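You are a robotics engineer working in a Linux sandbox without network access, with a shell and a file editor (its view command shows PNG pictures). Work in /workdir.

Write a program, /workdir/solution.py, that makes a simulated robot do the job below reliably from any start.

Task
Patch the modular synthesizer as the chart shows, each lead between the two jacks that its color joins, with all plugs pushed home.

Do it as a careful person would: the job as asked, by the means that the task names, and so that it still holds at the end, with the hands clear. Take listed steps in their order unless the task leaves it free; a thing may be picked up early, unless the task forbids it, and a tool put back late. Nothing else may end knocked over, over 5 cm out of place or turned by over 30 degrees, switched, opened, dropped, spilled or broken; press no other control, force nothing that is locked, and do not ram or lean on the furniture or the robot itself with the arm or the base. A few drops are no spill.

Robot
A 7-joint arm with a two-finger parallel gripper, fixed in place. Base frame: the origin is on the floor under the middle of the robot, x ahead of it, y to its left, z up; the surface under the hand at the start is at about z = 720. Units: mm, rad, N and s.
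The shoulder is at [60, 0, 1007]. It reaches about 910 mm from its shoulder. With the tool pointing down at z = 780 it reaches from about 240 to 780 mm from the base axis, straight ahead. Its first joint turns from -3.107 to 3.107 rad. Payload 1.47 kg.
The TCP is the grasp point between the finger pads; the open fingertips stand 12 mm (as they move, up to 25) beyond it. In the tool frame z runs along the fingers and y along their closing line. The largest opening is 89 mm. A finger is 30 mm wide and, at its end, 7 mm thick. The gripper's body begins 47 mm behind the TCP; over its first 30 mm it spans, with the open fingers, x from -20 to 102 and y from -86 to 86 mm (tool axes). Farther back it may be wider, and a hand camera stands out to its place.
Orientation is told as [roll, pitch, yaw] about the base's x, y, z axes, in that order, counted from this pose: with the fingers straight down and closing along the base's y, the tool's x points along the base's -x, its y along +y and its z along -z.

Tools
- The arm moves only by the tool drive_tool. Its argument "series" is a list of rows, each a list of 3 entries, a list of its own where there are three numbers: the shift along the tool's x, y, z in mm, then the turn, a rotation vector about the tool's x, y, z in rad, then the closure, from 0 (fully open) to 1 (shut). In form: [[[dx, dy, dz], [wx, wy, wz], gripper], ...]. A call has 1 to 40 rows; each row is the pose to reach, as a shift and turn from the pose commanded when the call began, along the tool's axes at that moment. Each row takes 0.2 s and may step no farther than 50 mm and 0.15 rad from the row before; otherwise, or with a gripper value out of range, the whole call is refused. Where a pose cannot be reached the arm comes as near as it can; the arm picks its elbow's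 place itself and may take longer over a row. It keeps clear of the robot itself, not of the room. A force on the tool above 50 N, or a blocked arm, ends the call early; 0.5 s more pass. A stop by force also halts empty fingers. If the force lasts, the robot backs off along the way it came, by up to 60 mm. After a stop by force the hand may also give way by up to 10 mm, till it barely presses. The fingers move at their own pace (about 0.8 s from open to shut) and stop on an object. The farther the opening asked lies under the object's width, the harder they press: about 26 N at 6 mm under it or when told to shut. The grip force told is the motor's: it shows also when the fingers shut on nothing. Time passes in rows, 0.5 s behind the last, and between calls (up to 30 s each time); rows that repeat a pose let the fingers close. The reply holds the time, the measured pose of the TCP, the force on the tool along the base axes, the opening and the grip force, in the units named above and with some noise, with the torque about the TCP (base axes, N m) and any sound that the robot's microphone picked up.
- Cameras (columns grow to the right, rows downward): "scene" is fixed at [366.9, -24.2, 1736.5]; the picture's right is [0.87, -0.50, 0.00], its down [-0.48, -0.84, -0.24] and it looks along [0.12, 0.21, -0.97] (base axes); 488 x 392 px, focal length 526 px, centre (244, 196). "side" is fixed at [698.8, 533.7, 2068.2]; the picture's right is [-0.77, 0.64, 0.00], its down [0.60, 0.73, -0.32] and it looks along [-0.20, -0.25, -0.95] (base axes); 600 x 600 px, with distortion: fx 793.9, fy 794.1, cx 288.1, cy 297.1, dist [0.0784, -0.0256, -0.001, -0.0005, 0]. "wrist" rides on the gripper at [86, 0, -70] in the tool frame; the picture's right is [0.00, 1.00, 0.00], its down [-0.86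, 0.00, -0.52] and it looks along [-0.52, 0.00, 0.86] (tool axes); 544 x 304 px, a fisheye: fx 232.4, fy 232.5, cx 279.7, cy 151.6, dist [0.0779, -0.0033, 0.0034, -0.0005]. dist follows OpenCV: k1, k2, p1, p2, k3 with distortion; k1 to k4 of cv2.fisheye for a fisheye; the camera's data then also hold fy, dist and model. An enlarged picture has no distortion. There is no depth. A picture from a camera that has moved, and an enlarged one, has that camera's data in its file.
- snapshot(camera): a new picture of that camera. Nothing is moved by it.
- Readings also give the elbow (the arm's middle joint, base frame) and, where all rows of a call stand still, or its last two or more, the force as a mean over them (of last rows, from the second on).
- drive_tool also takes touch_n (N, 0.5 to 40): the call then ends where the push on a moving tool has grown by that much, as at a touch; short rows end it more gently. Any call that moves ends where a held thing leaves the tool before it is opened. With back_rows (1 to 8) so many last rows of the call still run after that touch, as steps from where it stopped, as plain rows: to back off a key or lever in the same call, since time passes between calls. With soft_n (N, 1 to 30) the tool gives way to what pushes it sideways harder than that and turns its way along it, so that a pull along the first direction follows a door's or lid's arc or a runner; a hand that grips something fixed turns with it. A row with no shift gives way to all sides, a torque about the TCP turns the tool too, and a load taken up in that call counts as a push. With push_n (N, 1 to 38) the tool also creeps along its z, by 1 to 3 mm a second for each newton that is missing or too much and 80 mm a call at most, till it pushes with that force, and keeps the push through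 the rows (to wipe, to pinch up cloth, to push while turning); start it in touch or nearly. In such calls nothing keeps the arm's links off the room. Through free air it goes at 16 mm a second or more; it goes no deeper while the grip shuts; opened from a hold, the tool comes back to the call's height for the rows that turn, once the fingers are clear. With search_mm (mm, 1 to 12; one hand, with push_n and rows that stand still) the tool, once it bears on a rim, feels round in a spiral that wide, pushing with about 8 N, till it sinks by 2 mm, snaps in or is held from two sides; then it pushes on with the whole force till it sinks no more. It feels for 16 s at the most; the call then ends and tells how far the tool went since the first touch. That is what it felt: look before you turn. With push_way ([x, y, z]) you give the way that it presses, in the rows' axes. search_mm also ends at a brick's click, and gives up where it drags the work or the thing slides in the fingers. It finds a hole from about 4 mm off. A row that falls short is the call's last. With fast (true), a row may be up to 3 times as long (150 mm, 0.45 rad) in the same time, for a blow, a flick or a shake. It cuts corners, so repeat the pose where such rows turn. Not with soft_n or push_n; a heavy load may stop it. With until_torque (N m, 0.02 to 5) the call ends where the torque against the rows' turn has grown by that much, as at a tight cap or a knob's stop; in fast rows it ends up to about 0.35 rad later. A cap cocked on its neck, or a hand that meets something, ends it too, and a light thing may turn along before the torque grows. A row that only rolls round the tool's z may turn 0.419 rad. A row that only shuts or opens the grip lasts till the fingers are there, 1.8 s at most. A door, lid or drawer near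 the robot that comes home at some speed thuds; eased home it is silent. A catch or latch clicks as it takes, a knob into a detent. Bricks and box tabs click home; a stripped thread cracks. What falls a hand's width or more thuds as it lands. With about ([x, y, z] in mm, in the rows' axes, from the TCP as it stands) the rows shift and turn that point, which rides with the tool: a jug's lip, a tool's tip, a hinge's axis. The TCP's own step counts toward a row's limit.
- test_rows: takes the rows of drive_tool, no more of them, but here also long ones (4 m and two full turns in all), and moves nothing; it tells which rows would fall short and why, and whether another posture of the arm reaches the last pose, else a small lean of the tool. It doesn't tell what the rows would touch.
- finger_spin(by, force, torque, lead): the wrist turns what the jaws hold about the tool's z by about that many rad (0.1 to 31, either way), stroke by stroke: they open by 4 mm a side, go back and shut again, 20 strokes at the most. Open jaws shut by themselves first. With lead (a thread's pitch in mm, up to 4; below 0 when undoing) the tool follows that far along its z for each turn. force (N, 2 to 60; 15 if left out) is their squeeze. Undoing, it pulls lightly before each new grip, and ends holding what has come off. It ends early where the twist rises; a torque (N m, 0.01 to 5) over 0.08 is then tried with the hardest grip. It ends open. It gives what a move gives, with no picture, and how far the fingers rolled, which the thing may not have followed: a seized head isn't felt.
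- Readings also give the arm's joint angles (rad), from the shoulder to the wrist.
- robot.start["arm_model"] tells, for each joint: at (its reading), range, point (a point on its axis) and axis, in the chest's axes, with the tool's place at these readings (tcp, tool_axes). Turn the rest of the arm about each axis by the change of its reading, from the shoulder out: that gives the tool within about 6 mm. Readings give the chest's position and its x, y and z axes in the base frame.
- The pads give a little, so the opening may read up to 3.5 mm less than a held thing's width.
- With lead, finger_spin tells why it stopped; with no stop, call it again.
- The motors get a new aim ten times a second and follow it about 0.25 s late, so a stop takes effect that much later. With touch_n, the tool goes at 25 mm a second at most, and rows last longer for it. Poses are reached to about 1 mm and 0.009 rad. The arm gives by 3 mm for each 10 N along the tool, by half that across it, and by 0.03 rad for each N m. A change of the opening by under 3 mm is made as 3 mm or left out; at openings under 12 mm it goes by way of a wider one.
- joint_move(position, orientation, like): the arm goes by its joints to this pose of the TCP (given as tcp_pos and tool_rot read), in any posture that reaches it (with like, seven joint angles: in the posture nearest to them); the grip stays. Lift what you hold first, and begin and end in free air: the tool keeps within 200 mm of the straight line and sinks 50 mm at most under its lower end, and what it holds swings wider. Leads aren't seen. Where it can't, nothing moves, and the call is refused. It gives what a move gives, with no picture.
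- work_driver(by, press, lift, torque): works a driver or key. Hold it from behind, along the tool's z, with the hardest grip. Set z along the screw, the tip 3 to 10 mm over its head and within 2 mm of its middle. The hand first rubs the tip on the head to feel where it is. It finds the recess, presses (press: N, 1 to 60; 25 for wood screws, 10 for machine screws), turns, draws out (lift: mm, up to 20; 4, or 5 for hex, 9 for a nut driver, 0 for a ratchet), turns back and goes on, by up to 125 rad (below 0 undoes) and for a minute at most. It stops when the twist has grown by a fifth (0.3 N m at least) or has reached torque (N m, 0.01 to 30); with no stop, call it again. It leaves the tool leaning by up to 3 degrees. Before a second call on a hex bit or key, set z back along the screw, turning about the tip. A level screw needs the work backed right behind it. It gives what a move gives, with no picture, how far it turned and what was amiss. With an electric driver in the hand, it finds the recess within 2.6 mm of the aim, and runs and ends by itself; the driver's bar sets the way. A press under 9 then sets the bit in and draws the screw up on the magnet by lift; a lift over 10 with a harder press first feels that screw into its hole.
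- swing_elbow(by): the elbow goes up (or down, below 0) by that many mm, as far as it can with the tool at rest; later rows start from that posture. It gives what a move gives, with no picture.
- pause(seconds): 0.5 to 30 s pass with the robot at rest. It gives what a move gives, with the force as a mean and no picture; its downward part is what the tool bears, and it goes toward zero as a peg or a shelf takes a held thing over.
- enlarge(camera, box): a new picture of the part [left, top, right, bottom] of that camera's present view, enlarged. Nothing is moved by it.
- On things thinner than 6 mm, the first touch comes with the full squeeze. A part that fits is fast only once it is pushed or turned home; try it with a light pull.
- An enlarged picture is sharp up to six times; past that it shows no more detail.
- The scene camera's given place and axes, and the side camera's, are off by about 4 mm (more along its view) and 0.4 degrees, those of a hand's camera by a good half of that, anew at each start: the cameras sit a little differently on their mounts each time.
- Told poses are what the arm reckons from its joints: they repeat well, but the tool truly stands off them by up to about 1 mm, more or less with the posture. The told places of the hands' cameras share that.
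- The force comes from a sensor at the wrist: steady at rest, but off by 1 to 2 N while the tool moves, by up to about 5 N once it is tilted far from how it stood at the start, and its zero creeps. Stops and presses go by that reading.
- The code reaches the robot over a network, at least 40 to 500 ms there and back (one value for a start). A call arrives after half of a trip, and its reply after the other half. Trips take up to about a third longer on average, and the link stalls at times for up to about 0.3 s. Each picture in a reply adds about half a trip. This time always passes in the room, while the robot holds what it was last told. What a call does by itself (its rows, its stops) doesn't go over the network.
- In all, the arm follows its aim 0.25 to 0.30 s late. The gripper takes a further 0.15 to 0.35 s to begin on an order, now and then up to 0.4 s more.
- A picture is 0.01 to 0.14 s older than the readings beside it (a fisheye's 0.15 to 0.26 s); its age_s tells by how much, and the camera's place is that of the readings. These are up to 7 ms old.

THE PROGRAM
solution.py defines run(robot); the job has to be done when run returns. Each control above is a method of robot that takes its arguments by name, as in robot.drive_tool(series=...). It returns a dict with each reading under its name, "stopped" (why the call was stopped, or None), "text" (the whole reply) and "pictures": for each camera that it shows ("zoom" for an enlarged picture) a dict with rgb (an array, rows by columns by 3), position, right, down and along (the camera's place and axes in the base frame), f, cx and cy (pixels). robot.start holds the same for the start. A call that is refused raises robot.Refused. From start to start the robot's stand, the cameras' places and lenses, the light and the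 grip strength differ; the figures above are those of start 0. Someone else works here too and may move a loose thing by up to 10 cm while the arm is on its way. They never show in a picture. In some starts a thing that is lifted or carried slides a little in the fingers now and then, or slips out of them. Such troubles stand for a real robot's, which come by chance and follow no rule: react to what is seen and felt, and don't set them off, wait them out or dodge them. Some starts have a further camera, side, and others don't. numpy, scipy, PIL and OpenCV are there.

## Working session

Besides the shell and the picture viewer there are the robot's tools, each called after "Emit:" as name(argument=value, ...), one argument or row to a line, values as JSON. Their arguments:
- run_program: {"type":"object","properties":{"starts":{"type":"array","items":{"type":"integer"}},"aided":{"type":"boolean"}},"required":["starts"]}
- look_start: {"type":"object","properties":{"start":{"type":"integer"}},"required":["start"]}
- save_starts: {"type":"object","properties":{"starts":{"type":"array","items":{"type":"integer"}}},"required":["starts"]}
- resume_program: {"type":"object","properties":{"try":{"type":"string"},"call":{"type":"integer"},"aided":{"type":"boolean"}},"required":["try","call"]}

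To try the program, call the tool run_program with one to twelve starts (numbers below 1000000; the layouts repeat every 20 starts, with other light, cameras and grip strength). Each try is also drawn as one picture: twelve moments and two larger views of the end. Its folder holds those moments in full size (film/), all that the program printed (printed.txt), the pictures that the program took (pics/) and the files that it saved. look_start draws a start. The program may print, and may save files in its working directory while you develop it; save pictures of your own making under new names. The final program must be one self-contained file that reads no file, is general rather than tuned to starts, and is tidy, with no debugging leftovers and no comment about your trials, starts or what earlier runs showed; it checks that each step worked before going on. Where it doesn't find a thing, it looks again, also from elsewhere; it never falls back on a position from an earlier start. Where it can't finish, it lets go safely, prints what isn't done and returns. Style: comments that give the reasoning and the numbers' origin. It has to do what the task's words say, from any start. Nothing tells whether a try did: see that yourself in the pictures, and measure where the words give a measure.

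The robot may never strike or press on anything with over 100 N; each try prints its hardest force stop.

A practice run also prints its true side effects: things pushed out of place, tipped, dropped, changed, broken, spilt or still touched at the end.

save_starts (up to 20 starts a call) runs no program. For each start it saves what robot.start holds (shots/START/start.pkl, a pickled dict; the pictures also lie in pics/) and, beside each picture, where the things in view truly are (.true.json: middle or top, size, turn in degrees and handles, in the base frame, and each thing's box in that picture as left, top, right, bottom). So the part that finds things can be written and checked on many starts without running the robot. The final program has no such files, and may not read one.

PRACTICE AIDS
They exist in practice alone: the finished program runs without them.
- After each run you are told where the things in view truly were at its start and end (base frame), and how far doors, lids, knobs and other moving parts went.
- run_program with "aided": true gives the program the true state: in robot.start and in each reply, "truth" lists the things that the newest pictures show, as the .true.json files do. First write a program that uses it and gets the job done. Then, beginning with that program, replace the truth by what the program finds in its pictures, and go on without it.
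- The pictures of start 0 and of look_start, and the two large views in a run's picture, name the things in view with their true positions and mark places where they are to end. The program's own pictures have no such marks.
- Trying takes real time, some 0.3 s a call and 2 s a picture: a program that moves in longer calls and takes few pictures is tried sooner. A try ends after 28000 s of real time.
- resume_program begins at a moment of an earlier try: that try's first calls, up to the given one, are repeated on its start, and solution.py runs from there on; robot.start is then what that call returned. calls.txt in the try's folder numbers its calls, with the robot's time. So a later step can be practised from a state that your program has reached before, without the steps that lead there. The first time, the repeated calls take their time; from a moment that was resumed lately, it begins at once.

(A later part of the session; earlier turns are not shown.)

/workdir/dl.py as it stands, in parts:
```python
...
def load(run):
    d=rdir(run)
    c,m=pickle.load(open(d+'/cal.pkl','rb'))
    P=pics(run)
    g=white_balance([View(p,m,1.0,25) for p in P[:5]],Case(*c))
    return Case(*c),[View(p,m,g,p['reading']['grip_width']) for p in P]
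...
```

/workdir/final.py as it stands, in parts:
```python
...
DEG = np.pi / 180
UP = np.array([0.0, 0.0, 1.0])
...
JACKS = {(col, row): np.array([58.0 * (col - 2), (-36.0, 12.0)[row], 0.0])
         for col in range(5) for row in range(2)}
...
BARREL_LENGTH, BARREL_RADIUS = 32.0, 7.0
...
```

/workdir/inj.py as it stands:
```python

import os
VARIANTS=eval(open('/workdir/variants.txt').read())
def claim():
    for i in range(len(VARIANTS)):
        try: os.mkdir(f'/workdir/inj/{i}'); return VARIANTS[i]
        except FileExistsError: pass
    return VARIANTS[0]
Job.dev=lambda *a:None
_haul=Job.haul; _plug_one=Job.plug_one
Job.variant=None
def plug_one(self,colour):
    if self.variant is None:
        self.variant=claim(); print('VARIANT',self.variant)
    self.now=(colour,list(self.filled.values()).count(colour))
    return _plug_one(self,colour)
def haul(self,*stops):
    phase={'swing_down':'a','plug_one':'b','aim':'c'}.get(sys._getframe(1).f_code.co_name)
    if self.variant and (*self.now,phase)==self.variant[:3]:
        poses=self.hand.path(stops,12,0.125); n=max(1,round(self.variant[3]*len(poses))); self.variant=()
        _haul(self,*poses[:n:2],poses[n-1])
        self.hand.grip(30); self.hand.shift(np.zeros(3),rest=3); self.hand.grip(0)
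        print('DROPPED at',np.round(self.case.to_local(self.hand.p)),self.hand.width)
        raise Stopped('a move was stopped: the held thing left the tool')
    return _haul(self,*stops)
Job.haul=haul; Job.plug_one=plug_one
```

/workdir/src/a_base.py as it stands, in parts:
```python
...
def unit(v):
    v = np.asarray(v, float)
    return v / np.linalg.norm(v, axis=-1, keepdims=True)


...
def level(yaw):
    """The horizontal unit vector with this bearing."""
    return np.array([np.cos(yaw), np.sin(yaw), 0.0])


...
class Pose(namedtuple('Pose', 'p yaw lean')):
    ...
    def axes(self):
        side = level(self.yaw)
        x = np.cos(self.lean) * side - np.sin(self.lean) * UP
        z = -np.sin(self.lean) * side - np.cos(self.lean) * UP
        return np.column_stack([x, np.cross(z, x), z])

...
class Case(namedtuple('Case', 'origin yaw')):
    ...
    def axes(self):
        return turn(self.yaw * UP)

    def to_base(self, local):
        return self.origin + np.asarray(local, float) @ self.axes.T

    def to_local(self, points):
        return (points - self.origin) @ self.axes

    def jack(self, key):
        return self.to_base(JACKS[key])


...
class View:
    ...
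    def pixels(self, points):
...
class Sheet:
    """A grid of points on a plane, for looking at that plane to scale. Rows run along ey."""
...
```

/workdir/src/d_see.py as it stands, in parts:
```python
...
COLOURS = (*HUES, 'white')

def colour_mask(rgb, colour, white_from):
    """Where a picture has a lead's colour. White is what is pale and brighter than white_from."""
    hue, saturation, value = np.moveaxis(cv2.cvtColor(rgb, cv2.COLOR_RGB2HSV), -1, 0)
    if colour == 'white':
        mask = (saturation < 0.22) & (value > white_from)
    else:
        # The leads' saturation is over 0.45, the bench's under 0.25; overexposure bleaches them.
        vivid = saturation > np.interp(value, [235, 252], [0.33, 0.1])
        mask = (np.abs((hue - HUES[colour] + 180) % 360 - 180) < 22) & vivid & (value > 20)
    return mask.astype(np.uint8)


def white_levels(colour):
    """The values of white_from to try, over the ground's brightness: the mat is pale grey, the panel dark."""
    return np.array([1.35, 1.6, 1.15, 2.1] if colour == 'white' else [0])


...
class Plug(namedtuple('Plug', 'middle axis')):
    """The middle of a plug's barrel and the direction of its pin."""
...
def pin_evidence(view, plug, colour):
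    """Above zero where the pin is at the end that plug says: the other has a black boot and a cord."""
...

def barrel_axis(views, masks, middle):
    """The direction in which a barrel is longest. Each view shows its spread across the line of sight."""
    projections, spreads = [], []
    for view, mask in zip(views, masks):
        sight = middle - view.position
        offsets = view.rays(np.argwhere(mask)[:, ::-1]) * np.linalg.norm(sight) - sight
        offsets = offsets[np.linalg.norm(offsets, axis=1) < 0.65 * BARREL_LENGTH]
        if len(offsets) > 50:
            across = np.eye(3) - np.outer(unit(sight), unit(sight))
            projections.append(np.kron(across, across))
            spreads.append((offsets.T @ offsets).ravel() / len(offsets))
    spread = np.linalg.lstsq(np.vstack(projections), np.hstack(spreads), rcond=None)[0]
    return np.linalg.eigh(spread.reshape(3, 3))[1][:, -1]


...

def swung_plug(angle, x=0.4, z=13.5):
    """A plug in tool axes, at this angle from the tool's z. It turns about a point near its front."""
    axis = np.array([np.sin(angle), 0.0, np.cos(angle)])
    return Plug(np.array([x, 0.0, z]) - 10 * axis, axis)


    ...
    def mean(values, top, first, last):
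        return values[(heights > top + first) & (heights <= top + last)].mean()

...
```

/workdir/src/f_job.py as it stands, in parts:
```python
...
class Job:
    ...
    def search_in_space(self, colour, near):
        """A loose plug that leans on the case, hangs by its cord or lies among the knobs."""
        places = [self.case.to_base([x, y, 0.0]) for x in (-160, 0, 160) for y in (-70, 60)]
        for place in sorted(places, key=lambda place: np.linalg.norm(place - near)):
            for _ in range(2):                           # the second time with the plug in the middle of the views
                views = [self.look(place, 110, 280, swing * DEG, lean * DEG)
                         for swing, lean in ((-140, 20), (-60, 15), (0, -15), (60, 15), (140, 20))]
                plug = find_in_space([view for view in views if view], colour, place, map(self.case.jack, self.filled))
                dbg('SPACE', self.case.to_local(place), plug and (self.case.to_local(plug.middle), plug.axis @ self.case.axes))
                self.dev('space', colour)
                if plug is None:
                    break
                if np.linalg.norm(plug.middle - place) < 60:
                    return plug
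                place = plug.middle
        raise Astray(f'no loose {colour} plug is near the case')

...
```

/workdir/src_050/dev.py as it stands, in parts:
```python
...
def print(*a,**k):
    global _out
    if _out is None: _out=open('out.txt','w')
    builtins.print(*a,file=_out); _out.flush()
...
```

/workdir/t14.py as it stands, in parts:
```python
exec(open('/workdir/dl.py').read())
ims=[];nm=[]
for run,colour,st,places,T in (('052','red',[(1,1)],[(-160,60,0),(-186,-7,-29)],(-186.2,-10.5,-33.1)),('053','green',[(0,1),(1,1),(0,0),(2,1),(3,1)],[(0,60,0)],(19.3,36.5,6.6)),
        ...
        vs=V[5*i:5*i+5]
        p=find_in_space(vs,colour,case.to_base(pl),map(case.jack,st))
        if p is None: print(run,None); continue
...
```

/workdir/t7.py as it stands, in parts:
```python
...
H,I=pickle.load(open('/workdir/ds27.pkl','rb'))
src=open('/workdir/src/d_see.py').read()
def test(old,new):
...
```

View /workdir/v/a.png

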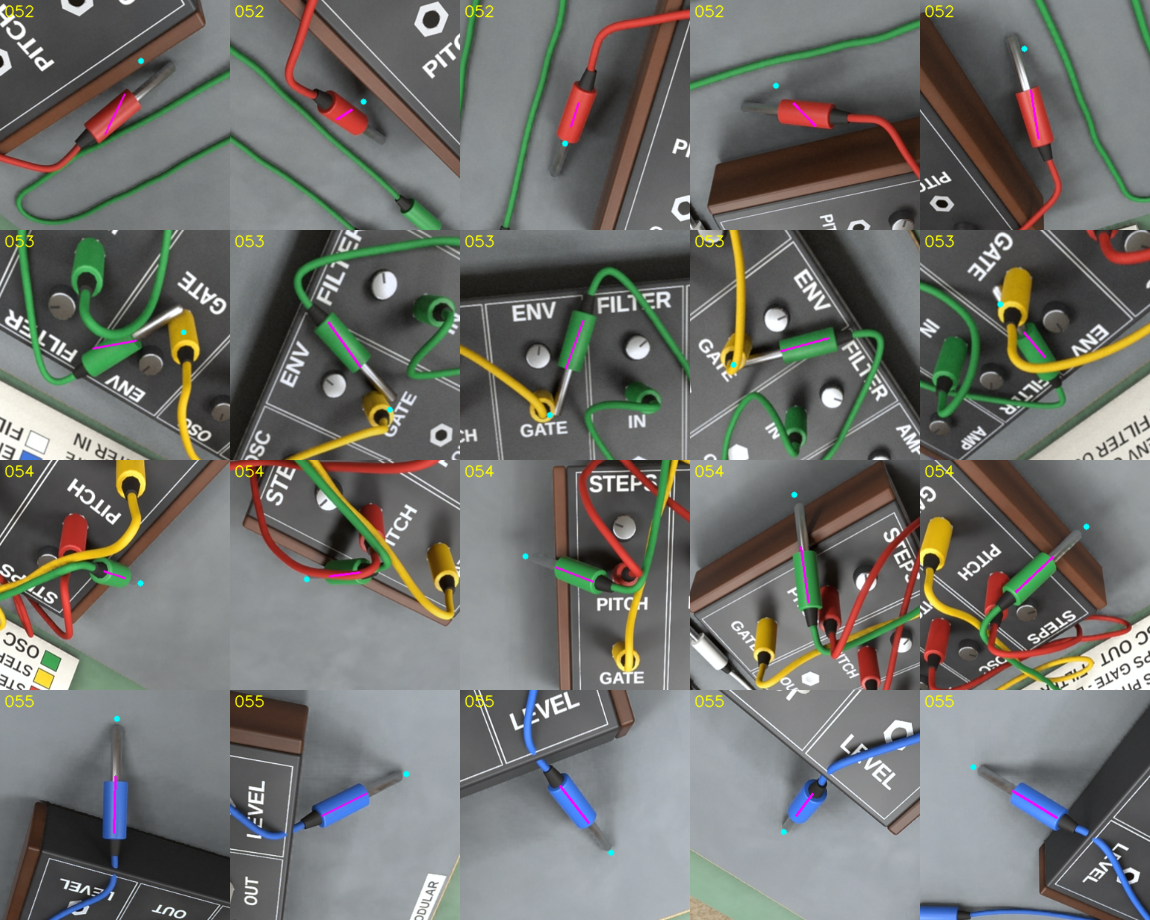

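```bash
cd /workdir; python3 - <<'EOF'
f='src/d_see.py'
s=open(f).read()
a=s.index('def barrel_axis'); b=s.index('def swung_plug')
s=s[:a]+'''def barrel_mask(view, colour, white_from, distance):
    """Where a picture has a lead's colour over more than a cord's width. The case's wood is 15 degrees off red."""
    size = 2 * int(4 * view.focal[0] / distance) + 1
    mask = colour_mask(view.rgb, colour, white_from * np.median(view.rgb.max(2)), 10 if colour == 'red' else 22)
    return cv2.morphologyEx(mask, cv2.MORPH_OPEN, cv2.getStructuringElement(cv2.MORPH_ELLIPSE, (size, size)))


def masked(view, mask, points):
    return map_coordinates(mask, np.moveaxis(view.pixels(points), -1, 0)[::-1], order=0)


def fit_to_masks(views, masks, near):
    """The barrel near a point whose outlines fit the masks best, and the share in which they overlap."""
    sights = unit([near - view.position for view in views])
    flatten = np.eye(3) - sights[:, :, None] * sights[:, None]
    points = np.array([Sheet(np.zeros(3), *view.axes.T[:2], (27, 27), 1.5).points.reshape(-1, 3) for view in views])
    points = points @ flatten
    shown = np.array([masked(view, mask, near + grid) for view, mask, grid in zip(views, masks, points)])

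    def misfit(v):
        # A rod with round ends has about the barrel's outline.
        offsets = points - (flatten @ v[:3])[:, None]
        half = (flatten @ unit(v[3:]))[:, None] * (BARREL_LENGTH / 2 - 0.7 * BARREL_RADIUS)
        along = np.clip(np.sum(offsets * half, 2) / (np.sum(half ** 2, 2) + 1e-6), -1, 1)
        model = np.clip(0.5 + (BARREL_RADIUS - np.linalg.norm(offsets - along[..., None] * half, axis=2)) / 1.5, 0, 1)
        return -np.mean(np.minimum(model, shown).sum(1) / np.maximum(model, shown).sum(1))

    guesses = [np.r_[0, 0, 0, 10 * level(yaw * DEG) + 3 * UP] for yaw in range(0, 360, 90)]
    best = min((minimize(misfit, v, method='Nelder-Mead',
                         options={'initial_simplex': np.vstack([v, v + 3 * np.eye(6)]), 'maxfev': 300})
                for v in guesses), key=lambda fit: fit.fun)
    return Plug(near + best.x[:3], unit(best.x[3:])), -best.fun


def find_in_space(views, colour, centre, standing):
    """The loose plug near a point, in any attitude, or None: it is where most views show its colour."""
    points = centre + np.moveaxis(np.mgrid[-90:90:2.5, -90:90:2.5, -65:65:2.5], 0, -1)
    free = np.all([np.linalg.norm((points - jack)[..., :2], axis=-1) > BARREL_RADIUS + 5 for jack in standing], 0)
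    for white_from in white_levels(colour) if len(views) > 2 else ():
        masks = [barrel_mask(view, colour, white_from, np.linalg.norm(centre - view.position)) for view in views]
        votes = np.mean([masked(view, mask, points) for view, mask in zip(views, masks)], 0) ** 2
        # A barrel stands out of the space round it; a pale stretch of the mat does not.
        contrast = uniform_filter(votes * free, 5) - 2 * uniform_filter(votes, 21, mode='nearest')
        plug, overlap = fit_to_masks(views, masks, points[np.unravel_index(contrast.argmax(), contrast.shape)])
        dbg('overlap', round(overlap, 2))
        if overlap > 0.45 and all(np.linalg.norm((plug.middle - jack)[:2]) > BARREL_RADIUS for jack in standing):
            evidence = sum(pin_evidence(view, plug, colour) for view in views)
            return plug._replace(axis=np.copysign(1, evidence) * plug.axis)
    return None


'''+s[b:]
s=s.replace("def colour_mask(rgb, colour, white_from):","def colour_mask(rgb, colour, white_from, hue_within=22):").replace("% 360 - 180) < 22) & vivid","% 360 - 180) < hue_within) & vivid")
open(f,'w').write(s)
f='src/f_job.py'
s=open(f).read()
s=s.replace("""                plug = find_in_space([view for view in views if view], colour, place, map(self.case.jack, self.filled))
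""","""                plug = find_in_space([view for view in views if view], colour, place, standing)
""").replace("""        places = [self.case.to_base([x, y, 0.0]) for x in (-160, 0, 160) for y in (-70, 60)]
""","""        standing = [self.case.jack(key) for key in self.filled]
        places = [self.case.to_base([x, y, 0.0]) for x in (-160, 0, 160) for y in (-70, 60)]
""")
open(f,'w').write(s)
EOF
sed -i 's/map(case.jack,st)/[case.jack(k) for k in st]/; s/^ims=\[\];nm=\[\]/ims=[];nm=[];dbg=lambda *a:print(*a,end=" ")/' t14.py
cat >> t14.py <<'EOF'
import time
# other colours in the same views: what is found, and what is falsely found
for run,st,pl,i in (('052',[(1,1)],(-160,60,0),0),('054',[(0,1),(1,1),(0,0),(2,1),(3,1)],(-160,-70,0),0),('053',[(0,1),(1,1),(0,0),(2,1),(3,1)],(0,60,0),0),('055',[k for k in JACKS if k not in((2,0),(4,0))],(160,-70,0),0)):
    case,V=load(run); V=[v for v in V[5:] if v.picture['reading']['label']=='look'][:5]
    for c in COLOURS:
        t=time.time(); p=find_in_space(V,c,case.to_base(pl),[case.jack(k) for k in st])
        print(run,c,p and (case.to_local(p.middle),p.axis@case.axes),round(time.time()-t,1))
EOF
python3 t14.py
```

```text
overlap 0.85 052 [-185.77   -6.07  -27.57] [-0.1  -0.86 -0.5 ] tilt 60 plug middle [-186.81  -14.68  -32.56] (-186.2, -10.5, -33.1)
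overlap 0.87 052 [-185.67   -5.11  -27.53] [-0.09 -0.88 -0.47] tilt 62 plug middle [-186.57  -13.89  -32.24] (-186.2, -10.5, -33.1)
overlap 0.8 053 [22.83 45.41  6.01] [-0.35 -0.94 -0.07] tilt 86 plug middle [19.36 36.06  5.31] (19.3, 36.5, 6.6)
overlap 0.79 054 [-143.55   11.46   20.9 ] [-0.61  0.27 -0.75] tilt 41 plug middle [-149.6    14.14   13.41] (-147.7, 15.6, 14.9)
overlap 0.66 054 [-143.22   11.51   20.84] [-0.61  0.26 -0.75] tilt 42 plug middle [-149.32   14.1    13.35] (-147.7, 15.6, 14.9)
overlap 0.85 055 [ 113.88 -103.17  -23.  ] [ 0.24 -0.75 -0.62] tilt 52 plug middle [ 116.24 -110.68  -29.17] (116.7, -108.4, -27.7)
overlap 0.86 055 [ 113.46 -102.93  -22.59] [ 0.27 -0.77 -0.58] tilt 55 plug middle [ 116.13 -110.66  -28.35] (116.7, -108.4, -27.7)
overlap 0.85 052 red (array([-185.77,   -6.07,  -27.57]), array([-0.1 , -0.86, -0.5 ])) 0.8
overlap 0.53 052 yellow (array([-183.62,  161.46,  -29.74]), array([ 0.07,  0.34, -0.94])) 0.8
overlap 0.48 052 green (array([-184.31,  153.84,  -48.44]), array([-0.14,  0.31, -0.94])) 0.8
overlap 0.08 052 blue None 0.8
overlap 0.3 overlap 0.31 overlap 0.28 overlap 0.0 052 white None 2.6
overlap 0.24 054 red None 0.8
overlap 0.17 054 yellow None 0.8
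overlap 0.79 054 green (array([-143.55,   11.46,   20.9 ]), array([-0.61,  0.27, -0.75])) 0.8
overlap 0.0 054 blue None 0.4
overlap 0.76 054 white (array([ -92.85, -115.94,  -39.8 ]), array([-0.95, -0.03,  0.3 ])) 0.7
overlap 0.74 053 red None 0.7
overlap 0.27 053 yellow None 0.8
overlap 0.8 053 green (array([22.83, 45.41,  6.01]), array([-0.35, -0.94, -0.07])) 0.8
overlap 0.59 053 blue (array([ 16.61, 170.27, -14.5 ]), array([ 0.09,  0.33, -0.94])) 0.8
overlap 0.39 overlap 0.42 overlap 0.43 overlap 0.33 053 white None 3.0
overlap 0.0 055 red None 0.4
overlap 0.17 055 yellow None 0.8
overlap 0.17 055 green None 0.8
overlap 0.85 055 blue (array([ 113.88, -103.17,  -23.  ]), array([ 0.24, -0.75, -0.62])) 0.8
overlap 0.03 overlap 0.11 overlap 0.14 overlap 0.0 055 white None 2.6
```

```bash
cd /workdir; python3 - <<'EOF'
def sub(f,a,b):
    s=open(f).read(); assert s.count(a)==1,(a,s.count(a)); open(f,'w').write(s.replace(a,b))
f='src/d_see.py'
sub(f,'''def find_in_space(views, colour, centre, standing):
    """The loose plug near a point, in any attitude, or None: it is where most views show its colour."""
    points = centre + np.moveaxis(np.mgrid[-90:90:2.5, -90:90:2.5, -65:65:2.5], 0, -1)
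    free = np.all([np.linalg.norm((points - jack)[..., :2], axis=-1) > BARREL_RADIUS + 5 for jack in standing], 0)
''','''def find_in_space(views, colour, centre, case, filled):
    """The loose plug near a point, in any attitude, or None: it is where most views show its colour."""
    def free(points):
        """Not in a standing plug, nor at the chart with its coloured legend."""
        local = case.to_local(points)[..., :2]
        return np.all([local[..., 1] < 130] + [np.linalg.norm(local - JACKS[key][:2], axis=-1) > 10 for key in filled], 0)

    points = centre + np.moveaxis(np.mgrid[-90:90:2.5, -90:90:2.5, -65:65:2.5], 0, -1)
'''.replace("        return np.all([local[..., 1] < 130] + [np.linalg.norm(local - JACKS[key][:2], axis=-1) > 10 for key in filled], 0)\n",
"        apart = [np.linalg.norm(local - JACKS[key][:2], axis=-1) > BARREL_RADIUS + 3 for key in filled]\n        return np.all([local[..., 1] < 130, *apart], 0)\n"))
sub(f,'uniform_filter(votes * free, 5)','uniform_filter(votes * free(points), 5)')
sub(f,'if overlap > 0.45 and all(np.linalg.norm((plug.middle - jack)[:2]) > BARREL_RADIUS for jack in standing):','if overlap > 0.55 and free(plug.middle):         # a barrel gives about 0.8, a tangle of cords 0.3')
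f='src/f_job.py'
sub(f,"        standing = [self.case.jack(key) for key in self.filled]\n","")
sub(f,"colour, place, standing)","colour, place, self.case, self.filled)")
EOF
sed -i 's/\[case.jack(k) for k in st\]/case,st/' t14.py; python3 t14.py | grep -v None | cut -c1-150
cat > variants.txt <<'EOF'
[('red',0,'b',0.8),('red',1,'b',0.85),('yellow',0,'c',0.7),('yellow',1,'b',0.6),('green',0,'c',1.0),('green',1,'c',0.4),
 ('white',0,'b',0.6),('white',0,'c',1.0),('white',1,'b',0.8),('blue',0,'b',0.5),('blue',1,'b',0.5),('green',0,'a',0.9)]
EOF
cat inj.py > e1.py; cat >> e1.py <<'EOF'
def _dev2(job,label,colour):
    if label!='space': return
    for t in job.robot.last.get('truth',[]):
        if colour in t['name'] and 'plug' in t['name']: print('T',np.round(job.case.to_local(np.array(t['centre'])),1),t.get('tilt'))
Job.dev=_dev2
EOF
rm -rf inj; mkdir inj; ./b.sh
```

```text
overlap 0.85 052 [-185.77   -6.07  -27.57] [-0.1  -0.86 -0.5 ] tilt 60 plug middle [-186.81  -14.68  -32.56] (-186.2, -10.5, -33.1)
overlap 0.87 052 [-185.67   -5.11  -27.53] [-0.09 -0.88 -0.47] tilt 62 plug middle [-186.57  -13.89  -32.24] (-186.2, -10.5, -33.1)
overlap 0.8 053 [22.83 45.41  6.01] [-0.35 -0.94 -0.07] tilt 86 plug middle [19.36 36.06  5.31] (19.3, 36.5, 6.6)
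overlap 0.79 054 [-143.55   11.46   20.9 ] [-0.61  0.27 -0.75] tilt 41 plug middle [-149.6    14.14   13.41] (-147.7, 15.6, 14.9)
overlap 0.66 054 [-143.22   11.51   20.84] [-0.61  0.26 -0.75] tilt 42 plug middle [-149.32   14.1    13.35] (-147.7, 15.6, 14.9)
overlap 0.85 055 [ 113.88 -103.17  -23.  ] [ 0.24 -0.75 -0.62] tilt 52 plug middle [ 116.24 -110.68  -29.17] (116.7, -108.4, -27.7)
overlap 0.86 055 [ 113.46 -102.93  -22.59] [ 0.27 -0.77 -0.58] tilt 55 plug middle [ 116.13 -110.66  -28.35] (116.7, -108.4, -27.7)
overlap 0.85 052 red (array([-185.77,   -6.07,  -27.57]), array([-0.1 , -0.86, -0.5 ])) 0.8
overlap 0.79 054 green (array([-143.55,   11.46,   20.9 ]), array([-0.61,  0.27, -0.75])) 0.8
overlap 0.76 054 white (array([ -92.85, -115.94,  -39.8 ]), array([-0.95, -0.03,  0.3 ])) 0.8
overlap 0.8 053 green (array([22.83, 45.41,  6.01]), array([-0.35, -0.94, -0.07])) 0.8
overlap 0.85 055 blue (array([ 113.88, -103.17,  -23.  ]), array([ 0.24, -0.75, -0.62])) 0.8
```

Emit:
run_program(
  starts=[44,45,46,47,48,49,50,51,52,53,54,55],
  aided=true,
)

```text
start 44: the program ran to its end; ended at 1303 s after 593 calls; force stops 0; side effects: none; picture: runs/056_start44/film.png
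truly, at the start (base frame, mm): red patch lead middle [338.0, 522.0, 732.0]; red patch plug middle [225.0, 441.0, 737.0], turned -45.0 degrees; red patch plug middle [257.0, 409.0, 737.0], turned -45.0 degrees; yellow patch lead middle [805.0, 55.0, 732.0]; yellow patch plug middle [692.0, -26.0, 737.0], turned -45.0 degrees; yellow patch plug middle [724.0, -58.0, 737.0], turned -45.0 degrees; green patch lead middle [406.0, 455.0, 732.0]; green patch plug middle [292.0, 374.0, 737.0], turned -45.0 degrees; green patch plug middle [324.0, 342.0, 737.0], turned -45.0 degrees; blue patch lead middle [737.0, 122.0, 732.0]; blue patch plug middle [625.0, 41.0, 737.0], turned -45.0 degrees; blue patch plug middle [656.0, 10.0, 737.0], turned -45.0 degrees; white patch lead middle [486.0, 156.0, 732.0]; white patch plug middle [373.0, 237.0, 737.0], turned -145.0 degrees; white patch plug middle [405.0, 269.0, 737.0], turned 62.0 degrees; modular synthesizer case middle [559.0, 276.0, 759.0], turned -45.0 degrees
truly, at the end (base frame, mm): red patch lead middle [505.0, 410.0, 792.0]; red patch plug middle [486.0, 367.0, 786.0], turned -96.0 degrees; red patch plug middle [527.0, 326.0, 786.0], turned -80.0 degrees; yellow patch lead middle [534.0, 368.0, 806.0]; yellow patch plug middle [568.0, 285.0, 786.0], turned -30.0 degrees; yellow patch plug middle [452.0, 333.0, 786.0], turned 20.0 degrees; green patch lead middle [571.0, 349.0, 814.0]; green patch plug middle [493.0, 292.0, 786.0], turned -34.0 degrees; green patch plug middle [609.0, 244.0, 786.0], turned -95.0 degrees; blue patch lead middle [632.0, 246.0, 829.0]; blue patch plug middle [534.0, 251.0, 786.0], turned -51.0 degrees; blue patch plug middle [615.0, 168.0, 786.0], turned 1.0 degrees; white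 patch lead middle [586.0, 282.0, 825.0]; white patch plug middle [650.0, 202.0, 786.0], turned 164.0 degrees; white patch plug middle [575.0, 210.0, 786.0], turned 95.0 degrees; modular synthesizer case middle [559.0, 276.0, 759.0], turned -45.0 degrees

start 45: the program ran to its end; ended at 1932 s after 960 calls; force stops 0; side effects: none; picture: runs/056_start45/film.png
truly, at the start (base frame, mm): red patch lead middle [303.0, 628.0, 732.0]; red patch plug middle [190.0, 547.0, 737.0], turned -45.0 degrees; red patch plug middle [222.0, 515.0, 737.0], turned -45.0 degrees; yellow patch lead middle [770.0, 161.0, 732.0]; yellow patch plug middle [657.0, 80.0, 737.0], turned -45.0 degrees; yellow patch plug middle [688.0, 48.0, 737.0], turned -45.0 degrees; green patch lead middle [370.0, 561.0, 732.0]; green patch plug middle [257.0, 480.0, 737.0], turned -45.0 degrees; green patch plug middle [289.0, 448.0, 737.0], turned -45.0 degrees; blue patch lead middle [702.0, 228.0, 732.0]; blue patch plug middle [589.0, 147.0, 737.0], turned -45.0 degrees; blue patch plug middle [621.0, 116.0, 737.0], turned -45.0 degrees; white patch lead middle [451.0, 262.0, 732.0]; white patch plug middle [338.0, 343.0, 737.0], turned -145.0 degrees; white patch plug middle [370.0, 375.0, 737.0], turned 62.0 degrees; modular synthesizer case middle [523.0, 382.0, 759.0], turned -45.0 degrees
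truly, at the end (base frame, mm): red patch lead middle [476.0, 523.0, 802.0]; red patch plug middle [450.0, 473.0, 786.0], turned -121.0 degrees; red patch plug middle [491.0, 432.0, 786.0], turned -75.0 degrees; yellow patch lead middle [502.0, 477.0, 819.0]; yellow patch plug middle [532.0, 391.0, 786.0], turned -21.0 degrees; yellow patch plug middle [416.0, 439.0, 786.0], turned 18.0 degrees; green patch lead middle [449.0, 495.0, 833.0]; green patch plug middle [457.0, 398.0, 786.0], turned -94.0 degrees; green patch plug middle [352.0, 468.0, 747.0], turned -117.0 degrees; blue patch lead middle [591.0, 305.0, 828.0]; blue patch plug middle [499.0, 357.0, 786.0], turned -45.0 degrees; blue patch plug middle [580.0, 275.0, 786.0], turned 0.0 degrees; white patch lead middle [552.0, 385.0, 826.0]; white patch plug middle [614.0, 309.0, 786.0], turned -178.0 degrees; white patch plug middle [539.0, 316.0, 786.0], turned 111.0 degrees; modular synthesizer case middle [524.0, 382.0, 759.0], turned -45.0 degrees

start 46: the program ran to its end; ended at 1266 s after 586 calls; force stops 0; side effects: none; picture: runs/056_start46/film.png
truly, at the start (base frame, mm): red patch lead middle [268.0, 522.0, 732.0]; red patch plug middle [155.0, 441.0, 737.0], turned -45.0 degrees; red patch plug middle [186.0, 409.0, 737.0], turned -45.0 degrees; yellow patch lead middle [734.0, 55.0, 732.0]; yellow patch plug middle [621.0, -26.0, 737.0], turned -45.0 degrees; yellow patch plug middle [653.0, -58.0, 737.0], turned -45.0 degrees; green patch lead middle [335.0, 455.0, 732.0]; green patch plug middle [222.0, 374.0, 737.0], turned -45.0 degrees; green patch plug middle [254.0, 342.0, 737.0], turned -45.0 degrees; blue patch lead middle [667.0, 122.0, 732.0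]; blue patch plug middle [554.0, 41.0, 737.0], turned -45.0 degrees; blue patch plug middle [586.0, 10.0, 737.0], turned -45.0 degrees; white patch lead middle [415.0, 156.0, 732.0]; white patch plug middle [302.0, 237.0, 737.0], turned -145.0 degrees; white patch plug middle [334.0, 269.0, 737.0], turned 62.0 degrees; modular synthesizer case middle [488.0, 276.0, 759.0], turned -45.0 degrees
truly, at the end (base frame, mm): red patch lead middle [443.0, 414.0, 797.0]; red patch plug middle [415.0, 366.0, 786.0], turned -119.0 degrees; red patch plug middle [456.0, 326.0, 786.0], turned -73.0 degrees; yellow patch lead middle [470.0, 369.0, 815.0]; yellow patch plug middle [497.0, 284.0, 786.0], turned -30.0 degrees; yellow patch plug middle [381.0, 333.0, 786.0], turned 21.0 degrees; green patch lead middle [485.0, 348.0, 820.0]; green patch plug middle [422.0, 291.0, 786.0], turned -58.0 degrees; green patch plug middle [538.0, 243.0, 786.0], turned -68.0 degrees; blue patch lead middle [562.0, 252.0, 821.0]; blue patch plug middle [463.0, 251.0, 786.0], turned -41.0 degrees; blue patch plug middle [544.0, 168.0, 786.0], turned 2.0 degrees; white patch lead middle [511.0, 321.0, 804.0]; white patch plug middle [558.0, 406.0, 731.0], turned -135.0 degrees; white patch plug middle [504.0, 209.0, 786.0], turned 112.0 degrees; modular synthesizer case middle [488.0, 276.0, 759.0], turned -45.0 degrees

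start 47: the program ran to its end; ended at 1573 s after 658 calls; force stops 0; side effects: none; picture: runs/056_start47/film.png
truly, at the start (base frame, mm): red patch lead middle [197.0, 663.0, 732.0]; red patch plug middle [84.0, 582.0, 737.0], turned -45.0 degrees; red patch plug middle [116.0, 550.0, 737.0], turned -45.0 degrees; yellow patch lead middle [664.0, 197.0, 732.0]; yellow patch plug middle [551.0, 116.0, 737.0], turned -45.0 degrees; yellow patch plug middle [582.0, 84.0, 737.0], turned -45.0 degrees; green patch lead middle [264.0, 596.0, 732.0]; green patch plug middle [151.0, 515.0, 737.0], turned -45.0 degrees; green patch plug middle [183.0, 483.0, 737.0], turned -45.0 degrees; blue patch lead middle [596.0, 264.0, 732.0]; blue patch plug middle [483.0, 183.0, 737.0], turned -45.0 degrees; blue patch plug middle [515.0, 151.0, 737.0], turned -45.0 degrees; white patch lead middle [344.0, 298.0, 732.0]; white patch plug middle [232.0, 379.0, 737.0], turned -145.0 degrees; white patch plug middle [263.0, 410.0, 737.0], turned 62.0 degrees; modular synthesizer case middle [417.0, 417.0, 759.0], turned -45.0 degrees
truly, at the end (base frame, mm): red patch lead middle [350.0, 551.0, 795.0]; red patch plug middle [344.0, 508.0, 786.0], turned -111.0 degrees; red patch plug middle [385.0, 467.0, 786.0], turned -64.0 degrees; yellow patch lead middle [402.0, 505.0, 809.0]; yellow patch plug middle [310.0, 474.0, 786.0], turned 175.0 degrees; yellow patch plug middle [426.0, 426.0, 786.0], turned -10.0 degrees; green patch lead middle [412.0, 490.0, 820.0]; green patch plug middle [351.0, 433.0, 786.0], turned -31.0 degrees; green patch plug middle [467.0, 385.0, 786.0], turned -58.0 degrees; blue patch lead middle [493.0, 385.0, 825.0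]; blue patch plug middle [392.0, 392.0, 786.0], turned -32.0 degrees; blue patch plug middle [474.0, 310.0, 786.0], turned 11.0 degrees; white patch lead middle [453.0, 427.0, 830.0]; white patch plug middle [508.0, 344.0, 786.0], turned 174.0 degrees; white patch plug middle [433.0, 351.0, 786.0], turned 94.0 degrees; modular synthesizer case middle [418.0, 418.0, 759.0], turned -45.0 degrees

start 48: the program ran to its end; ended at 1414 s after 634 calls; force stops 0; side effects: none; picture: runs/056_start48/film.png
truly, at the start (base frame, mm): red patch lead middle [303.0, 699.0, 732.0]; red patch plug middle [190.0, 618.0, 737.0], turned -45.0 degrees; red patch plug middle [222.0, 586.0, 737.0], turned -45.0 degrees; yellow patch lead middle [770.0, 232.0, 732.0]; yellow patch plug middle [657.0, 151.0, 737.0], turned -45.0 degrees; yellow patch plug middle [688.0, 119.0, 737.0], turned -45.0 degrees; green patch lead middle [370.0, 632.0, 732.0]; green patch plug middle [257.0, 551.0, 737.0], turned -45.0 degrees; green patch plug middle [289.0, 519.0, 737.0], turned -45.0 degrees; blue patch lead middle [702.0, 299.0, 732.0]; blue patch plug middle [589.0, 218.0, 737.0], turned -45.0 degrees; blue patch plug middle [621.0, 186.0, 737.0], turned -45.0 degrees; white patch lead middle [451.0, 333.0, 732.0]; white patch plug middle [338.0, 414.0, 737.0], turned -145.0 degrees; white patch plug middle [370.0, 446.0, 737.0], turned 62.0 degrees; modular synthesizer case middle [523.0, 452.0, 759.0], turned -45.0 degrees
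truly, at the end (base frame, mm): red patch lead middle [453.0, 582.0, 797.0]; red patch plug middle [450.0, 543.0, 786.0], turned -120.0 degrees; red patch plug middle [491.0, 502.0, 786.0], turned -49.0 degrees; yellow patch lead middle [492.0, 548.0, 823.0]; yellow patch plug middle [532.0, 461.0, 786.0], turned -11.0 degrees; yellow patch plug middle [417.0, 509.0, 786.0], turned 25.0 degrees; green patch lead middle [526.0, 525.0, 824.0]; green patch plug middle [458.0, 468.0, 786.0], turned -31.0 degrees; green patch plug middle [573.0, 420.0, 786.0], turned -74.0 degrees; blue patch lead middle [599.0, 415.0, 824.0]; blue patch plug middle [499.0, 427.0, 786.0], turned -33.0 degrees; blue patch plug middle [580.0, 345.0, 786.0], turned 2.0 degrees; white patch lead middle [586.0, 464.0, 820.0]; white patch plug middle [614.0, 379.0, 786.0], turned 102.0 degrees; white patch plug middle [540.0, 386.0, 786.0], turned 124.0 degrees; modular synthesizer case middle [524.0, 453.0, 759.0], turned -45.0 degrees

start 49: the program ran to its end; ended at 1938 s after 914 calls; force stops 0; side effects: none; picture: runs/056_start49/film.png
truly, at the start (base frame, mm): red patch lead middle [232.0, 557.0, 732.0]; red patch plug middle [119.0, 476.0, 737.0], turned -45.0 degrees; red patch plug middle [151.0, 444.0, 737.0], turned -45.0 degrees; yellow patch lead middle [699.0, 91.0, 732.0]; yellow patch plug middle [586.0, 9.0, 737.0], turned -45.0 degrees; yellow patch plug middle [618.0, -22.0, 737.0], turned -45.0 degrees; green patch lead middle [300.0, 490.0, 732.0]; green patch plug middle [186.0, 409.0, 737.0], turned -45.0 degrees; green patch plug middle [218.0, 377.0, 737.0], turned -45.0 degrees; blue patch lead middle [631.0, 158.0, 732.0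]; blue patch plug middle [519.0, 77.0, 737.0], turned -45.0 degrees; blue patch plug middle [550.0, 45.0, 737.0], turned -45.0 degrees; white patch lead middle [380.0, 191.0, 732.0]; white patch plug middle [267.0, 273.0, 737.0], turned -145.0 degrees; white patch plug middle [299.0, 304.0, 737.0], turned 62.0 degrees; modular synthesizer case middle [453.0, 311.0, 759.0], turned -45.0 degrees
truly, at the end (base frame, mm): red patch lead middle [390.0, 447.0, 796.0]; red patch plug middle [380.0, 402.0, 786.0], turned -121.0 degrees; red patch plug middle [421.0, 361.0, 786.0], turned -72.0 degrees; yellow patch lead middle [431.0, 402.0, 808.0]; yellow patch plug middle [462.0, 320.0, 786.0], turned -16.0 degrees; yellow patch plug middle [346.0, 368.0, 786.0], turned 21.0 degrees; green patch lead middle [439.0, 372.0, 815.0]; green patch plug middle [387.0, 327.0, 786.0], turned -5.0 degrees; green patch plug middle [502.0, 279.0, 786.0], turned -144.0 degrees; blue patch lead middle [530.0, 282.0, 821.0]; blue patch plug middle [428.0, 286.0, 786.0], turned -41.0 degrees; blue patch plug middle [510.0, 204.0, 786.0], turned 2.0 degrees; white patch lead middle [478.0, 315.0, 821.0]; white patch plug middle [544.0, 238.0, 786.0], turned 165.0 degrees; white patch plug middle [469.0, 245.0, 786.0], turned 93.0 degrees; modular synthesizer case middle [453.0, 311.0, 759.0], turned -45.0 degrees

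start 50: the program ran to its end; ended at 1460 s after 658 calls; force stops 0; side effects: none; picture: runs/056_start50/film.png
truly, at the start (base frame, mm): red patch lead middle [338.0, 522.0, 732.0]; red patch plug middle [225.0, 441.0, 737.0], turned -45.0 degrees; red patch plug middle [257.0, 409.0, 737.0], turned -45.0 degrees; yellow patch lead middle [805.0, 55.0, 732.0]; yellow patch plug middle [692.0, -26.0, 737.0], turned -45.0 degrees; yellow patch plug middle [724.0, -58.0, 737.0], turned -45.0 degrees; green patch lead middle [406.0, 455.0, 732.0]; green patch plug middle [292.0, 374.0, 737.0], turned -45.0 degrees; green patch plug middle [324.0, 342.0, 737.0], turned -45.0 degrees; blue patch lead middle [737.0, 122.0, 732.0]; blue patch plug middle [625.0, 41.0, 737.0], turned -45.0 degrees; blue patch plug middle [656.0, 10.0, 737.0], turned -45.0 degrees; white patch lead middle [486.0, 156.0, 732.0]; white patch plug middle [373.0, 237.0, 737.0], turned -145.0 degrees; white patch plug middle [405.0, 269.0, 737.0], turned 62.0 degrees
truly, at the end (base frame, mm): red patch lead middle [522.0, 405.0, 797.0]; red patch plug middle [486.0, 366.0, 786.0], turned -132.0 degrees; red patch plug middle [527.0, 325.0, 786.0], turned -84.0 degrees; yellow patch lead middle [541.0, 366.0, 813.0]; yellow patch plug middle [568.0, 284.0, 786.0], turned -46.0 degrees; yellow patch plug middle [452.0, 333.0, 786.0], turned 20.0 degrees; green patch lead middle [574.0, 349.0, 819.0]; green patch plug middle [493.0, 291.0, 786.0], turned -52.0 degrees; green patch plug middle [609.0, 243.0, 786.0], turned -93.0 degrees; blue patch lead middle [638.0, 221.0, 846.0]; blue patch plug middle [534.0, 250.0, 786.0], turned 127.0 degrees; blue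 patch plug middle [615.0, 168.0, 786.0], turned 1.0 degrees; white patch lead middle [584.0, 281.0, 825.0]; white patch plug middle [650.0, 202.0, 786.0], turned -177.0 degrees; white patch plug middle [575.0, 209.0, 786.0], turned 112.0 degrees; modular synthesizer case middle [559.0, 276.0, 759.0], turned -45.0 degrees

start 51: the program ran to its end; ended at 3182 s after 1754 calls; force stops 0; side effects: none; picture: runs/056_start51/film.png
truly, at the start (base frame, mm): red patch lead middle [303.0, 628.0, 732.0]; red patch plug middle [190.0, 547.0, 737.0], turned -45.0 degrees; red patch plug middle [222.0, 515.0, 737.0], turned -45.0 degrees; yellow patch lead middle [770.0, 161.0, 732.0]; yellow patch plug middle [657.0, 80.0, 737.0], turned -45.0 degrees; yellow patch plug middle [688.0, 48.0, 737.0], turned -45.0 degrees; green patch lead middle [370.0, 561.0, 732.0]; green patch plug middle [257.0, 480.0, 737.0], turned -45.0 degrees; green patch plug middle [289.0, 448.0, 737.0], turned -45.0 degrees; blue patch lead middle [702.0, 228.0, 732.0]; blue patch plug middle [589.0, 147.0, 737.0], turned -45.0 degrees; blue patch plug middle [621.0, 116.0, 737.0], turned -45.0 degrees; white patch lead middle [451.0, 262.0, 732.0]; white patch plug middle [338.0, 343.0, 737.0], turned -145.0 degrees; white patch plug middle [370.0, 375.0, 737.0], turned 62.0 degrees
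truly, at the end (base frame, mm): red patch lead middle [494.0, 511.0, 796.0]; red patch plug middle [450.0, 472.0, 786.0], turned -122.0 degrees; red patch plug middle [491.0, 432.0, 786.0], turned -73.0 degrees; yellow patch lead middle [649.0, 411.0, 781.0]; yellow patch plug middle [532.0, 390.0, 786.0], turned -39.0 degrees; yellow patch plug middle [710.0, 396.0, 730.0], turned 38.0 degrees; green patch lead middle [538.0, 441.0, 817.0]; green patch plug middle [457.0, 398.0, 786.0], turned -41.0 degrees; green patch plug middle [573.0, 349.0, 786.0], turned -67.0 degrees; blue patch lead middle [602.0, 341.0, 826.0]; blue patch plug middle [498.0, 356.0, 786.0], turned -25.0 degrees; blue patch plug middle [580.0, 274.0, 786.0], turned 1.0 degrees; white patch lead middle [560.0, 391.0, 828.0]; white patch plug middle [614.0, 308.0, 786.0], turned 164.0 degrees; white patch plug middle [539.0, 315.0, 786.0], turned 94.0 degrees; modular synthesizer case middle [524.0, 382.0, 759.0], turned -45.0 degrees
solution.py:753: RuntimeWarning: invalid value encountered in divide
  return -np.mean(np.minimum(model, shown).sum(1) / np.maximum(model, shown).sum(1))

start 52: the program ran to its end; ended at 1911 s after 805 calls; force stops 0; side effects: none; picture: runs/056_start52/film.png
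truly, at the start (base frame, mm): red patch lead middle [303.0, 699.0, 732.0]; red patch plug middle [190.0, 618.0, 737.0], turned -45.0 degrees; red patch plug middle [222.0, 586.0, 737.0], turned -45.0 degrees; yellow patch lead middle [770.0, 232.0, 732.0]; yellow patch plug middle [657.0, 151.0, 737.0], turned -45.0 degrees; yellow patch plug middle [688.0, 119.0, 737.0], turned -45.0 degrees; green patch lead middle [370.0, 632.0, 732.0]; green patch plug middle [257.0, 551.0, 737.0], turned -45.0 degrees; green patch plug middle [289.0, 519.0, 737.0], turned -45.0 degrees; blue patch lead middle [702.0, 299.0, 732.0]; blue patch plug middle [589.0, 218.0, 737.0], turned -45.0 degrees; blue patch plug middle [621.0, 186.0, 737.0], turned -45.0 degrees; white patch lead middle [451.0, 333.0, 732.0]; white patch plug middle [338.0, 414.0, 737.0], turned -145.0 degrees; white patch plug middle [370.0, 446.0, 737.0], turned 62.0 degrees
truly, at the end (base frame, mm): red patch lead middle [486.0, 584.0, 794.0]; red patch plug middle [450.0, 543.0, 786.0], turned -124.0 degrees; red patch plug middle [491.0, 502.0, 786.0], turned -61.0 degrees; yellow patch lead middle [499.0, 545.0, 813.0]; yellow patch plug middle [532.0, 461.0, 786.0], turned -9.0 degrees; yellow patch plug middle [417.0, 509.0, 786.0], turned 23.0 degrees; green patch lead middle [530.0, 526.0, 821.0]; green patch plug middle [457.0, 468.0, 786.0], turned -51.0 degrees; green patch plug middle [573.0, 420.0, 786.0], turned -74.0 degrees; blue patch lead middle [600.0, 423.0, 829.0]; blue patch plug middle [499.0, 427.0, 786.0], turned -23.0 degrees; blue patch plug middle [580.0, 345.0, 786.0], turned 12.0 degrees; white patch lead middle [551.0, 461.0, 832.0]; white patch plug middle [614.0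, 379.0, 786.0], turned 137.0 degrees; white patch plug middle [539.0, 386.0, 786.0], turned 106.0 degrees; modular synthesizer case middle [524.0, 453.0, 759.0], turned -45.0 degrees

start 53: the program ran to its end; ended at 1309 s after 583 calls; force stops 0; side effects: none; picture: runs/056_start53/film.png
truly, at the start (base frame, mm): red patch lead middle [232.0, 557.0, 732.0]; red patch plug middle [119.0, 476.0, 737.0], turned -45.0 degrees; red patch plug middle [151.0, 444.0, 737.0], turned -45.0 degrees; yellow patch lead middle [699.0, 91.0, 732.0]; yellow patch plug middle [586.0, 9.0, 737.0], turned -45.0 degrees; yellow patch plug middle [618.0, -22.0, 737.0], turned -45.0 degrees; green patch lead middle [300.0, 490.0, 732.0]; green patch plug middle [186.0, 409.0, 737.0], turned -45.0 degrees; green patch plug middle [218.0, 377.0, 737.0], turned -45.0 degrees; blue patch lead middle [631.0, 158.0, 732.0]; blue patch plug middle [519.0, 77.0, 737.0], turned -45.0 degrees; blue patch plug middle [550.0, 45.0, 737.0], turned -45.0 degrees; white patch lead middle [380.0, 191.0, 732.0]; white patch plug middle [267.0, 273.0, 737.0], turned -145.0 degrees; white patch plug middle [299.0, 304.0, 737.0], turned 62.0 degrees
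truly, at the end (base frame, mm): red patch lead middle [413.0, 443.0, 794.0]; red patch plug middle [379.0, 402.0, 786.0], turned -123.0 degrees; red patch plug middle [420.0, 361.0, 786.0], turned -75.0 degrees; yellow patch lead middle [435.0, 403.0, 812.0]; yellow patch plug middle [461.0, 320.0, 786.0], turned -36.0 degrees; yellow patch plug middle [346.0, 368.0, 786.0], turned 21.0 degrees; green patch lead middle [454.0, 384.0, 816.0]; green patch plug middle [387.0, 327.0, 786.0], turned -41.0 degrees; green patch plug middle [502.0, 279.0, 786.0], turned -85.0 degrees; blue patch lead middle [519.0, 234.0, 834.0]; blue patch plug middle [428.0, 286.0, 786.0], turned -42.0 degrees; blue patch plug middle [509.0, 204.0, 786.0], turned -17.0 degrees; white patch lead middle [488.0, 320.0, 828.0]; white patch plug middle [543.0, 238.0, 786.0], turned 165.0 degrees; white patch plug middle [469.0, 245.0, 786.0], turned 105.0 degrees; modular synthesizer case middle [453.0, 311.0, 759.0], turned -45.0 degrees

start 54: the program ran to its end; ended at 1682 s after 863 calls; force stops 0; side effects: none; picture: runs/056_start54/film.png
truly, at the start (base frame, mm): red patch lead middle [338.0, 522.0, 732.0]; red patch plug middle [225.0, 441.0, 737.0], turned -45.0 degrees; red patch plug middle [257.0, 409.0, 737.0], turned -45.0 degrees; yellow patch lead middle [805.0, 55.0, 732.0]; yellow patch plug middle [692.0, -26.0, 737.0], turned -45.0 degrees; yellow patch plug middle [724.0, -58.0, 737.0], turned -45.0 degrees; green patch lead middle [406.0, 455.0, 732.0]; green patch plug middle [292.0, 374.0, 737.0], turned -45.0 degrees; green patch plug middle [324.0, 342.0, 737.0], turned -45.0 degrees; blue patch lead middle [737.0, 122.0, 732.0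]; blue patch plug middle [625.0, 41.0, 737.0], turned -45.0 degrees; blue patch plug middle [656.0, 10.0, 737.0], turned -45.0 degrees; white patch lead middle [486.0, 156.0, 732.0]; white patch plug middle [373.0, 237.0, 737.0], turned -145.0 degrees; white patch plug middle [405.0, 269.0, 737.0], turned 62.0 degrees; modular synthesizer case middle [559.0, 276.0, 759.0], turned -45.0 degrees
truly, at the end (base frame, mm): red patch lead middle [524.0, 405.0, 796.0]; red patch plug middle [486.0, 366.0, 786.0], turned -113.0 degrees; red patch plug middle [527.0, 325.0, 786.0], turned -85.0 degrees; yellow patch lead middle [534.0, 367.0, 816.0]; yellow patch plug middle [568.0, 284.0, 786.0], turned -34.0 degrees; yellow patch plug middle [452.0, 332.0, 786.0], turned 19.0 degrees; green patch lead middle [556.0, 348.0, 819.0]; green patch plug middle [493.0, 291.0, 786.0], turned 19.0 degrees; green patch plug middle [609.0, 243.0, 786.0], turned -85.0 degrees; blue patch lead middle [641.0, 212.0, 831.0]; blue patch plug middle [534.0, 250.0, 786.0], turned -36.0 degrees; blue patch plug middle [615.0, 168.0, 787.0], turned 1.0 degrees; white patch lead middle [638.0, 276.0, 819.0]; white patch plug middle [650.0, 202.0, 786.0], turned 37.0 degrees; white patch plug middle [575.0, 209.0, 786.0], turned -56.0 degrees; modular synthesizer case middle [559.0, 276.0, 759.0], turned -45.0 degrees

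start 55: the program ran to its end; ended at 1297 s after 597 calls; force stops 0; side effects: none; picture: runs/056_start55/film.png
truly, at the start (base frame, mm): red patch lead middle [303.0, 628.0, 732.0]; red patch plug middle [190.0, 547.0, 737.0], turned -45.0 degrees; red patch plug middle [222.0, 515.0, 737.0], turned -45.0 degrees; yellow patch lead middle [770.0, 161.0, 732.0]; yellow patch plug middle [657.0, 80.0, 737.0], turned -45.0 degrees; yellow patch plug middle [688.0, 48.0, 737.0], turned -45.0 degrees; green patch lead middle [370.0, 561.0, 732.0]; green patch plug middle [257.0, 480.0, 737.0], turned -45.0 degrees; green patch plug middle [289.0, 448.0, 737.0], turned -45.0 degrees; blue patch lead middle [702.0, 228.0, 732.0]; blue patch plug middle [589.0, 147.0, 737.0], turned -45.0 degrees; blue patch plug middle [621.0, 116.0, 737.0], turned -45.0 degrees; white patch lead middle [451.0, 262.0, 732.0]; white patch plug middle [338.0, 343.0, 737.0], turned -145.0 degrees; white patch plug middle [370.0, 375.0, 737.0], turned 62.0 degrees; modular synthesizer case middle [523.0, 382.0, 759.0], turned -45.0 degrees
truly, at the end (base frame, mm): red patch lead middle [500.0, 504.0, 799.0]; red patch plug middle [491.0, 431.0, 786.0], turned -115.0 degrees; red patch plug middle [450.0, 473.0, 786.0], turned -50.0 degrees; yellow patch lead middle [504.0, 479.0, 823.0]; yellow patch plug middle [532.0, 391.0, 786.0], turned -19.0 degrees; yellow patch plug middle [416.0, 439.0, 786.0], turned 17.0 degrees; green patch lead middle [520.0, 457.0, 825.0]; green patch plug middle [457.0, 398.0, 786.0], turned -58.0 degrees; green patch plug middle [573.0, 350.0, 786.0], turned -67.0 degrees; blue patch lead middle [599.0, 349.0, 823.0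]; blue patch plug middle [499.0, 357.0, 786.0], turned -25.0 degrees; blue patch plug middle [580.0, 274.0, 786.0], turned 1.0 degrees; white patch lead middle [557.0, 390.0, 831.0]; white patch plug middle [614.0, 308.0, 786.0], turned -178.0 degrees; white patch plug middle [539.0, 316.0, 786.0], turned 112.0 degrees; modular synthesizer case middle [524.0, 382.0, 759.0], turned -45.0 degrees
```

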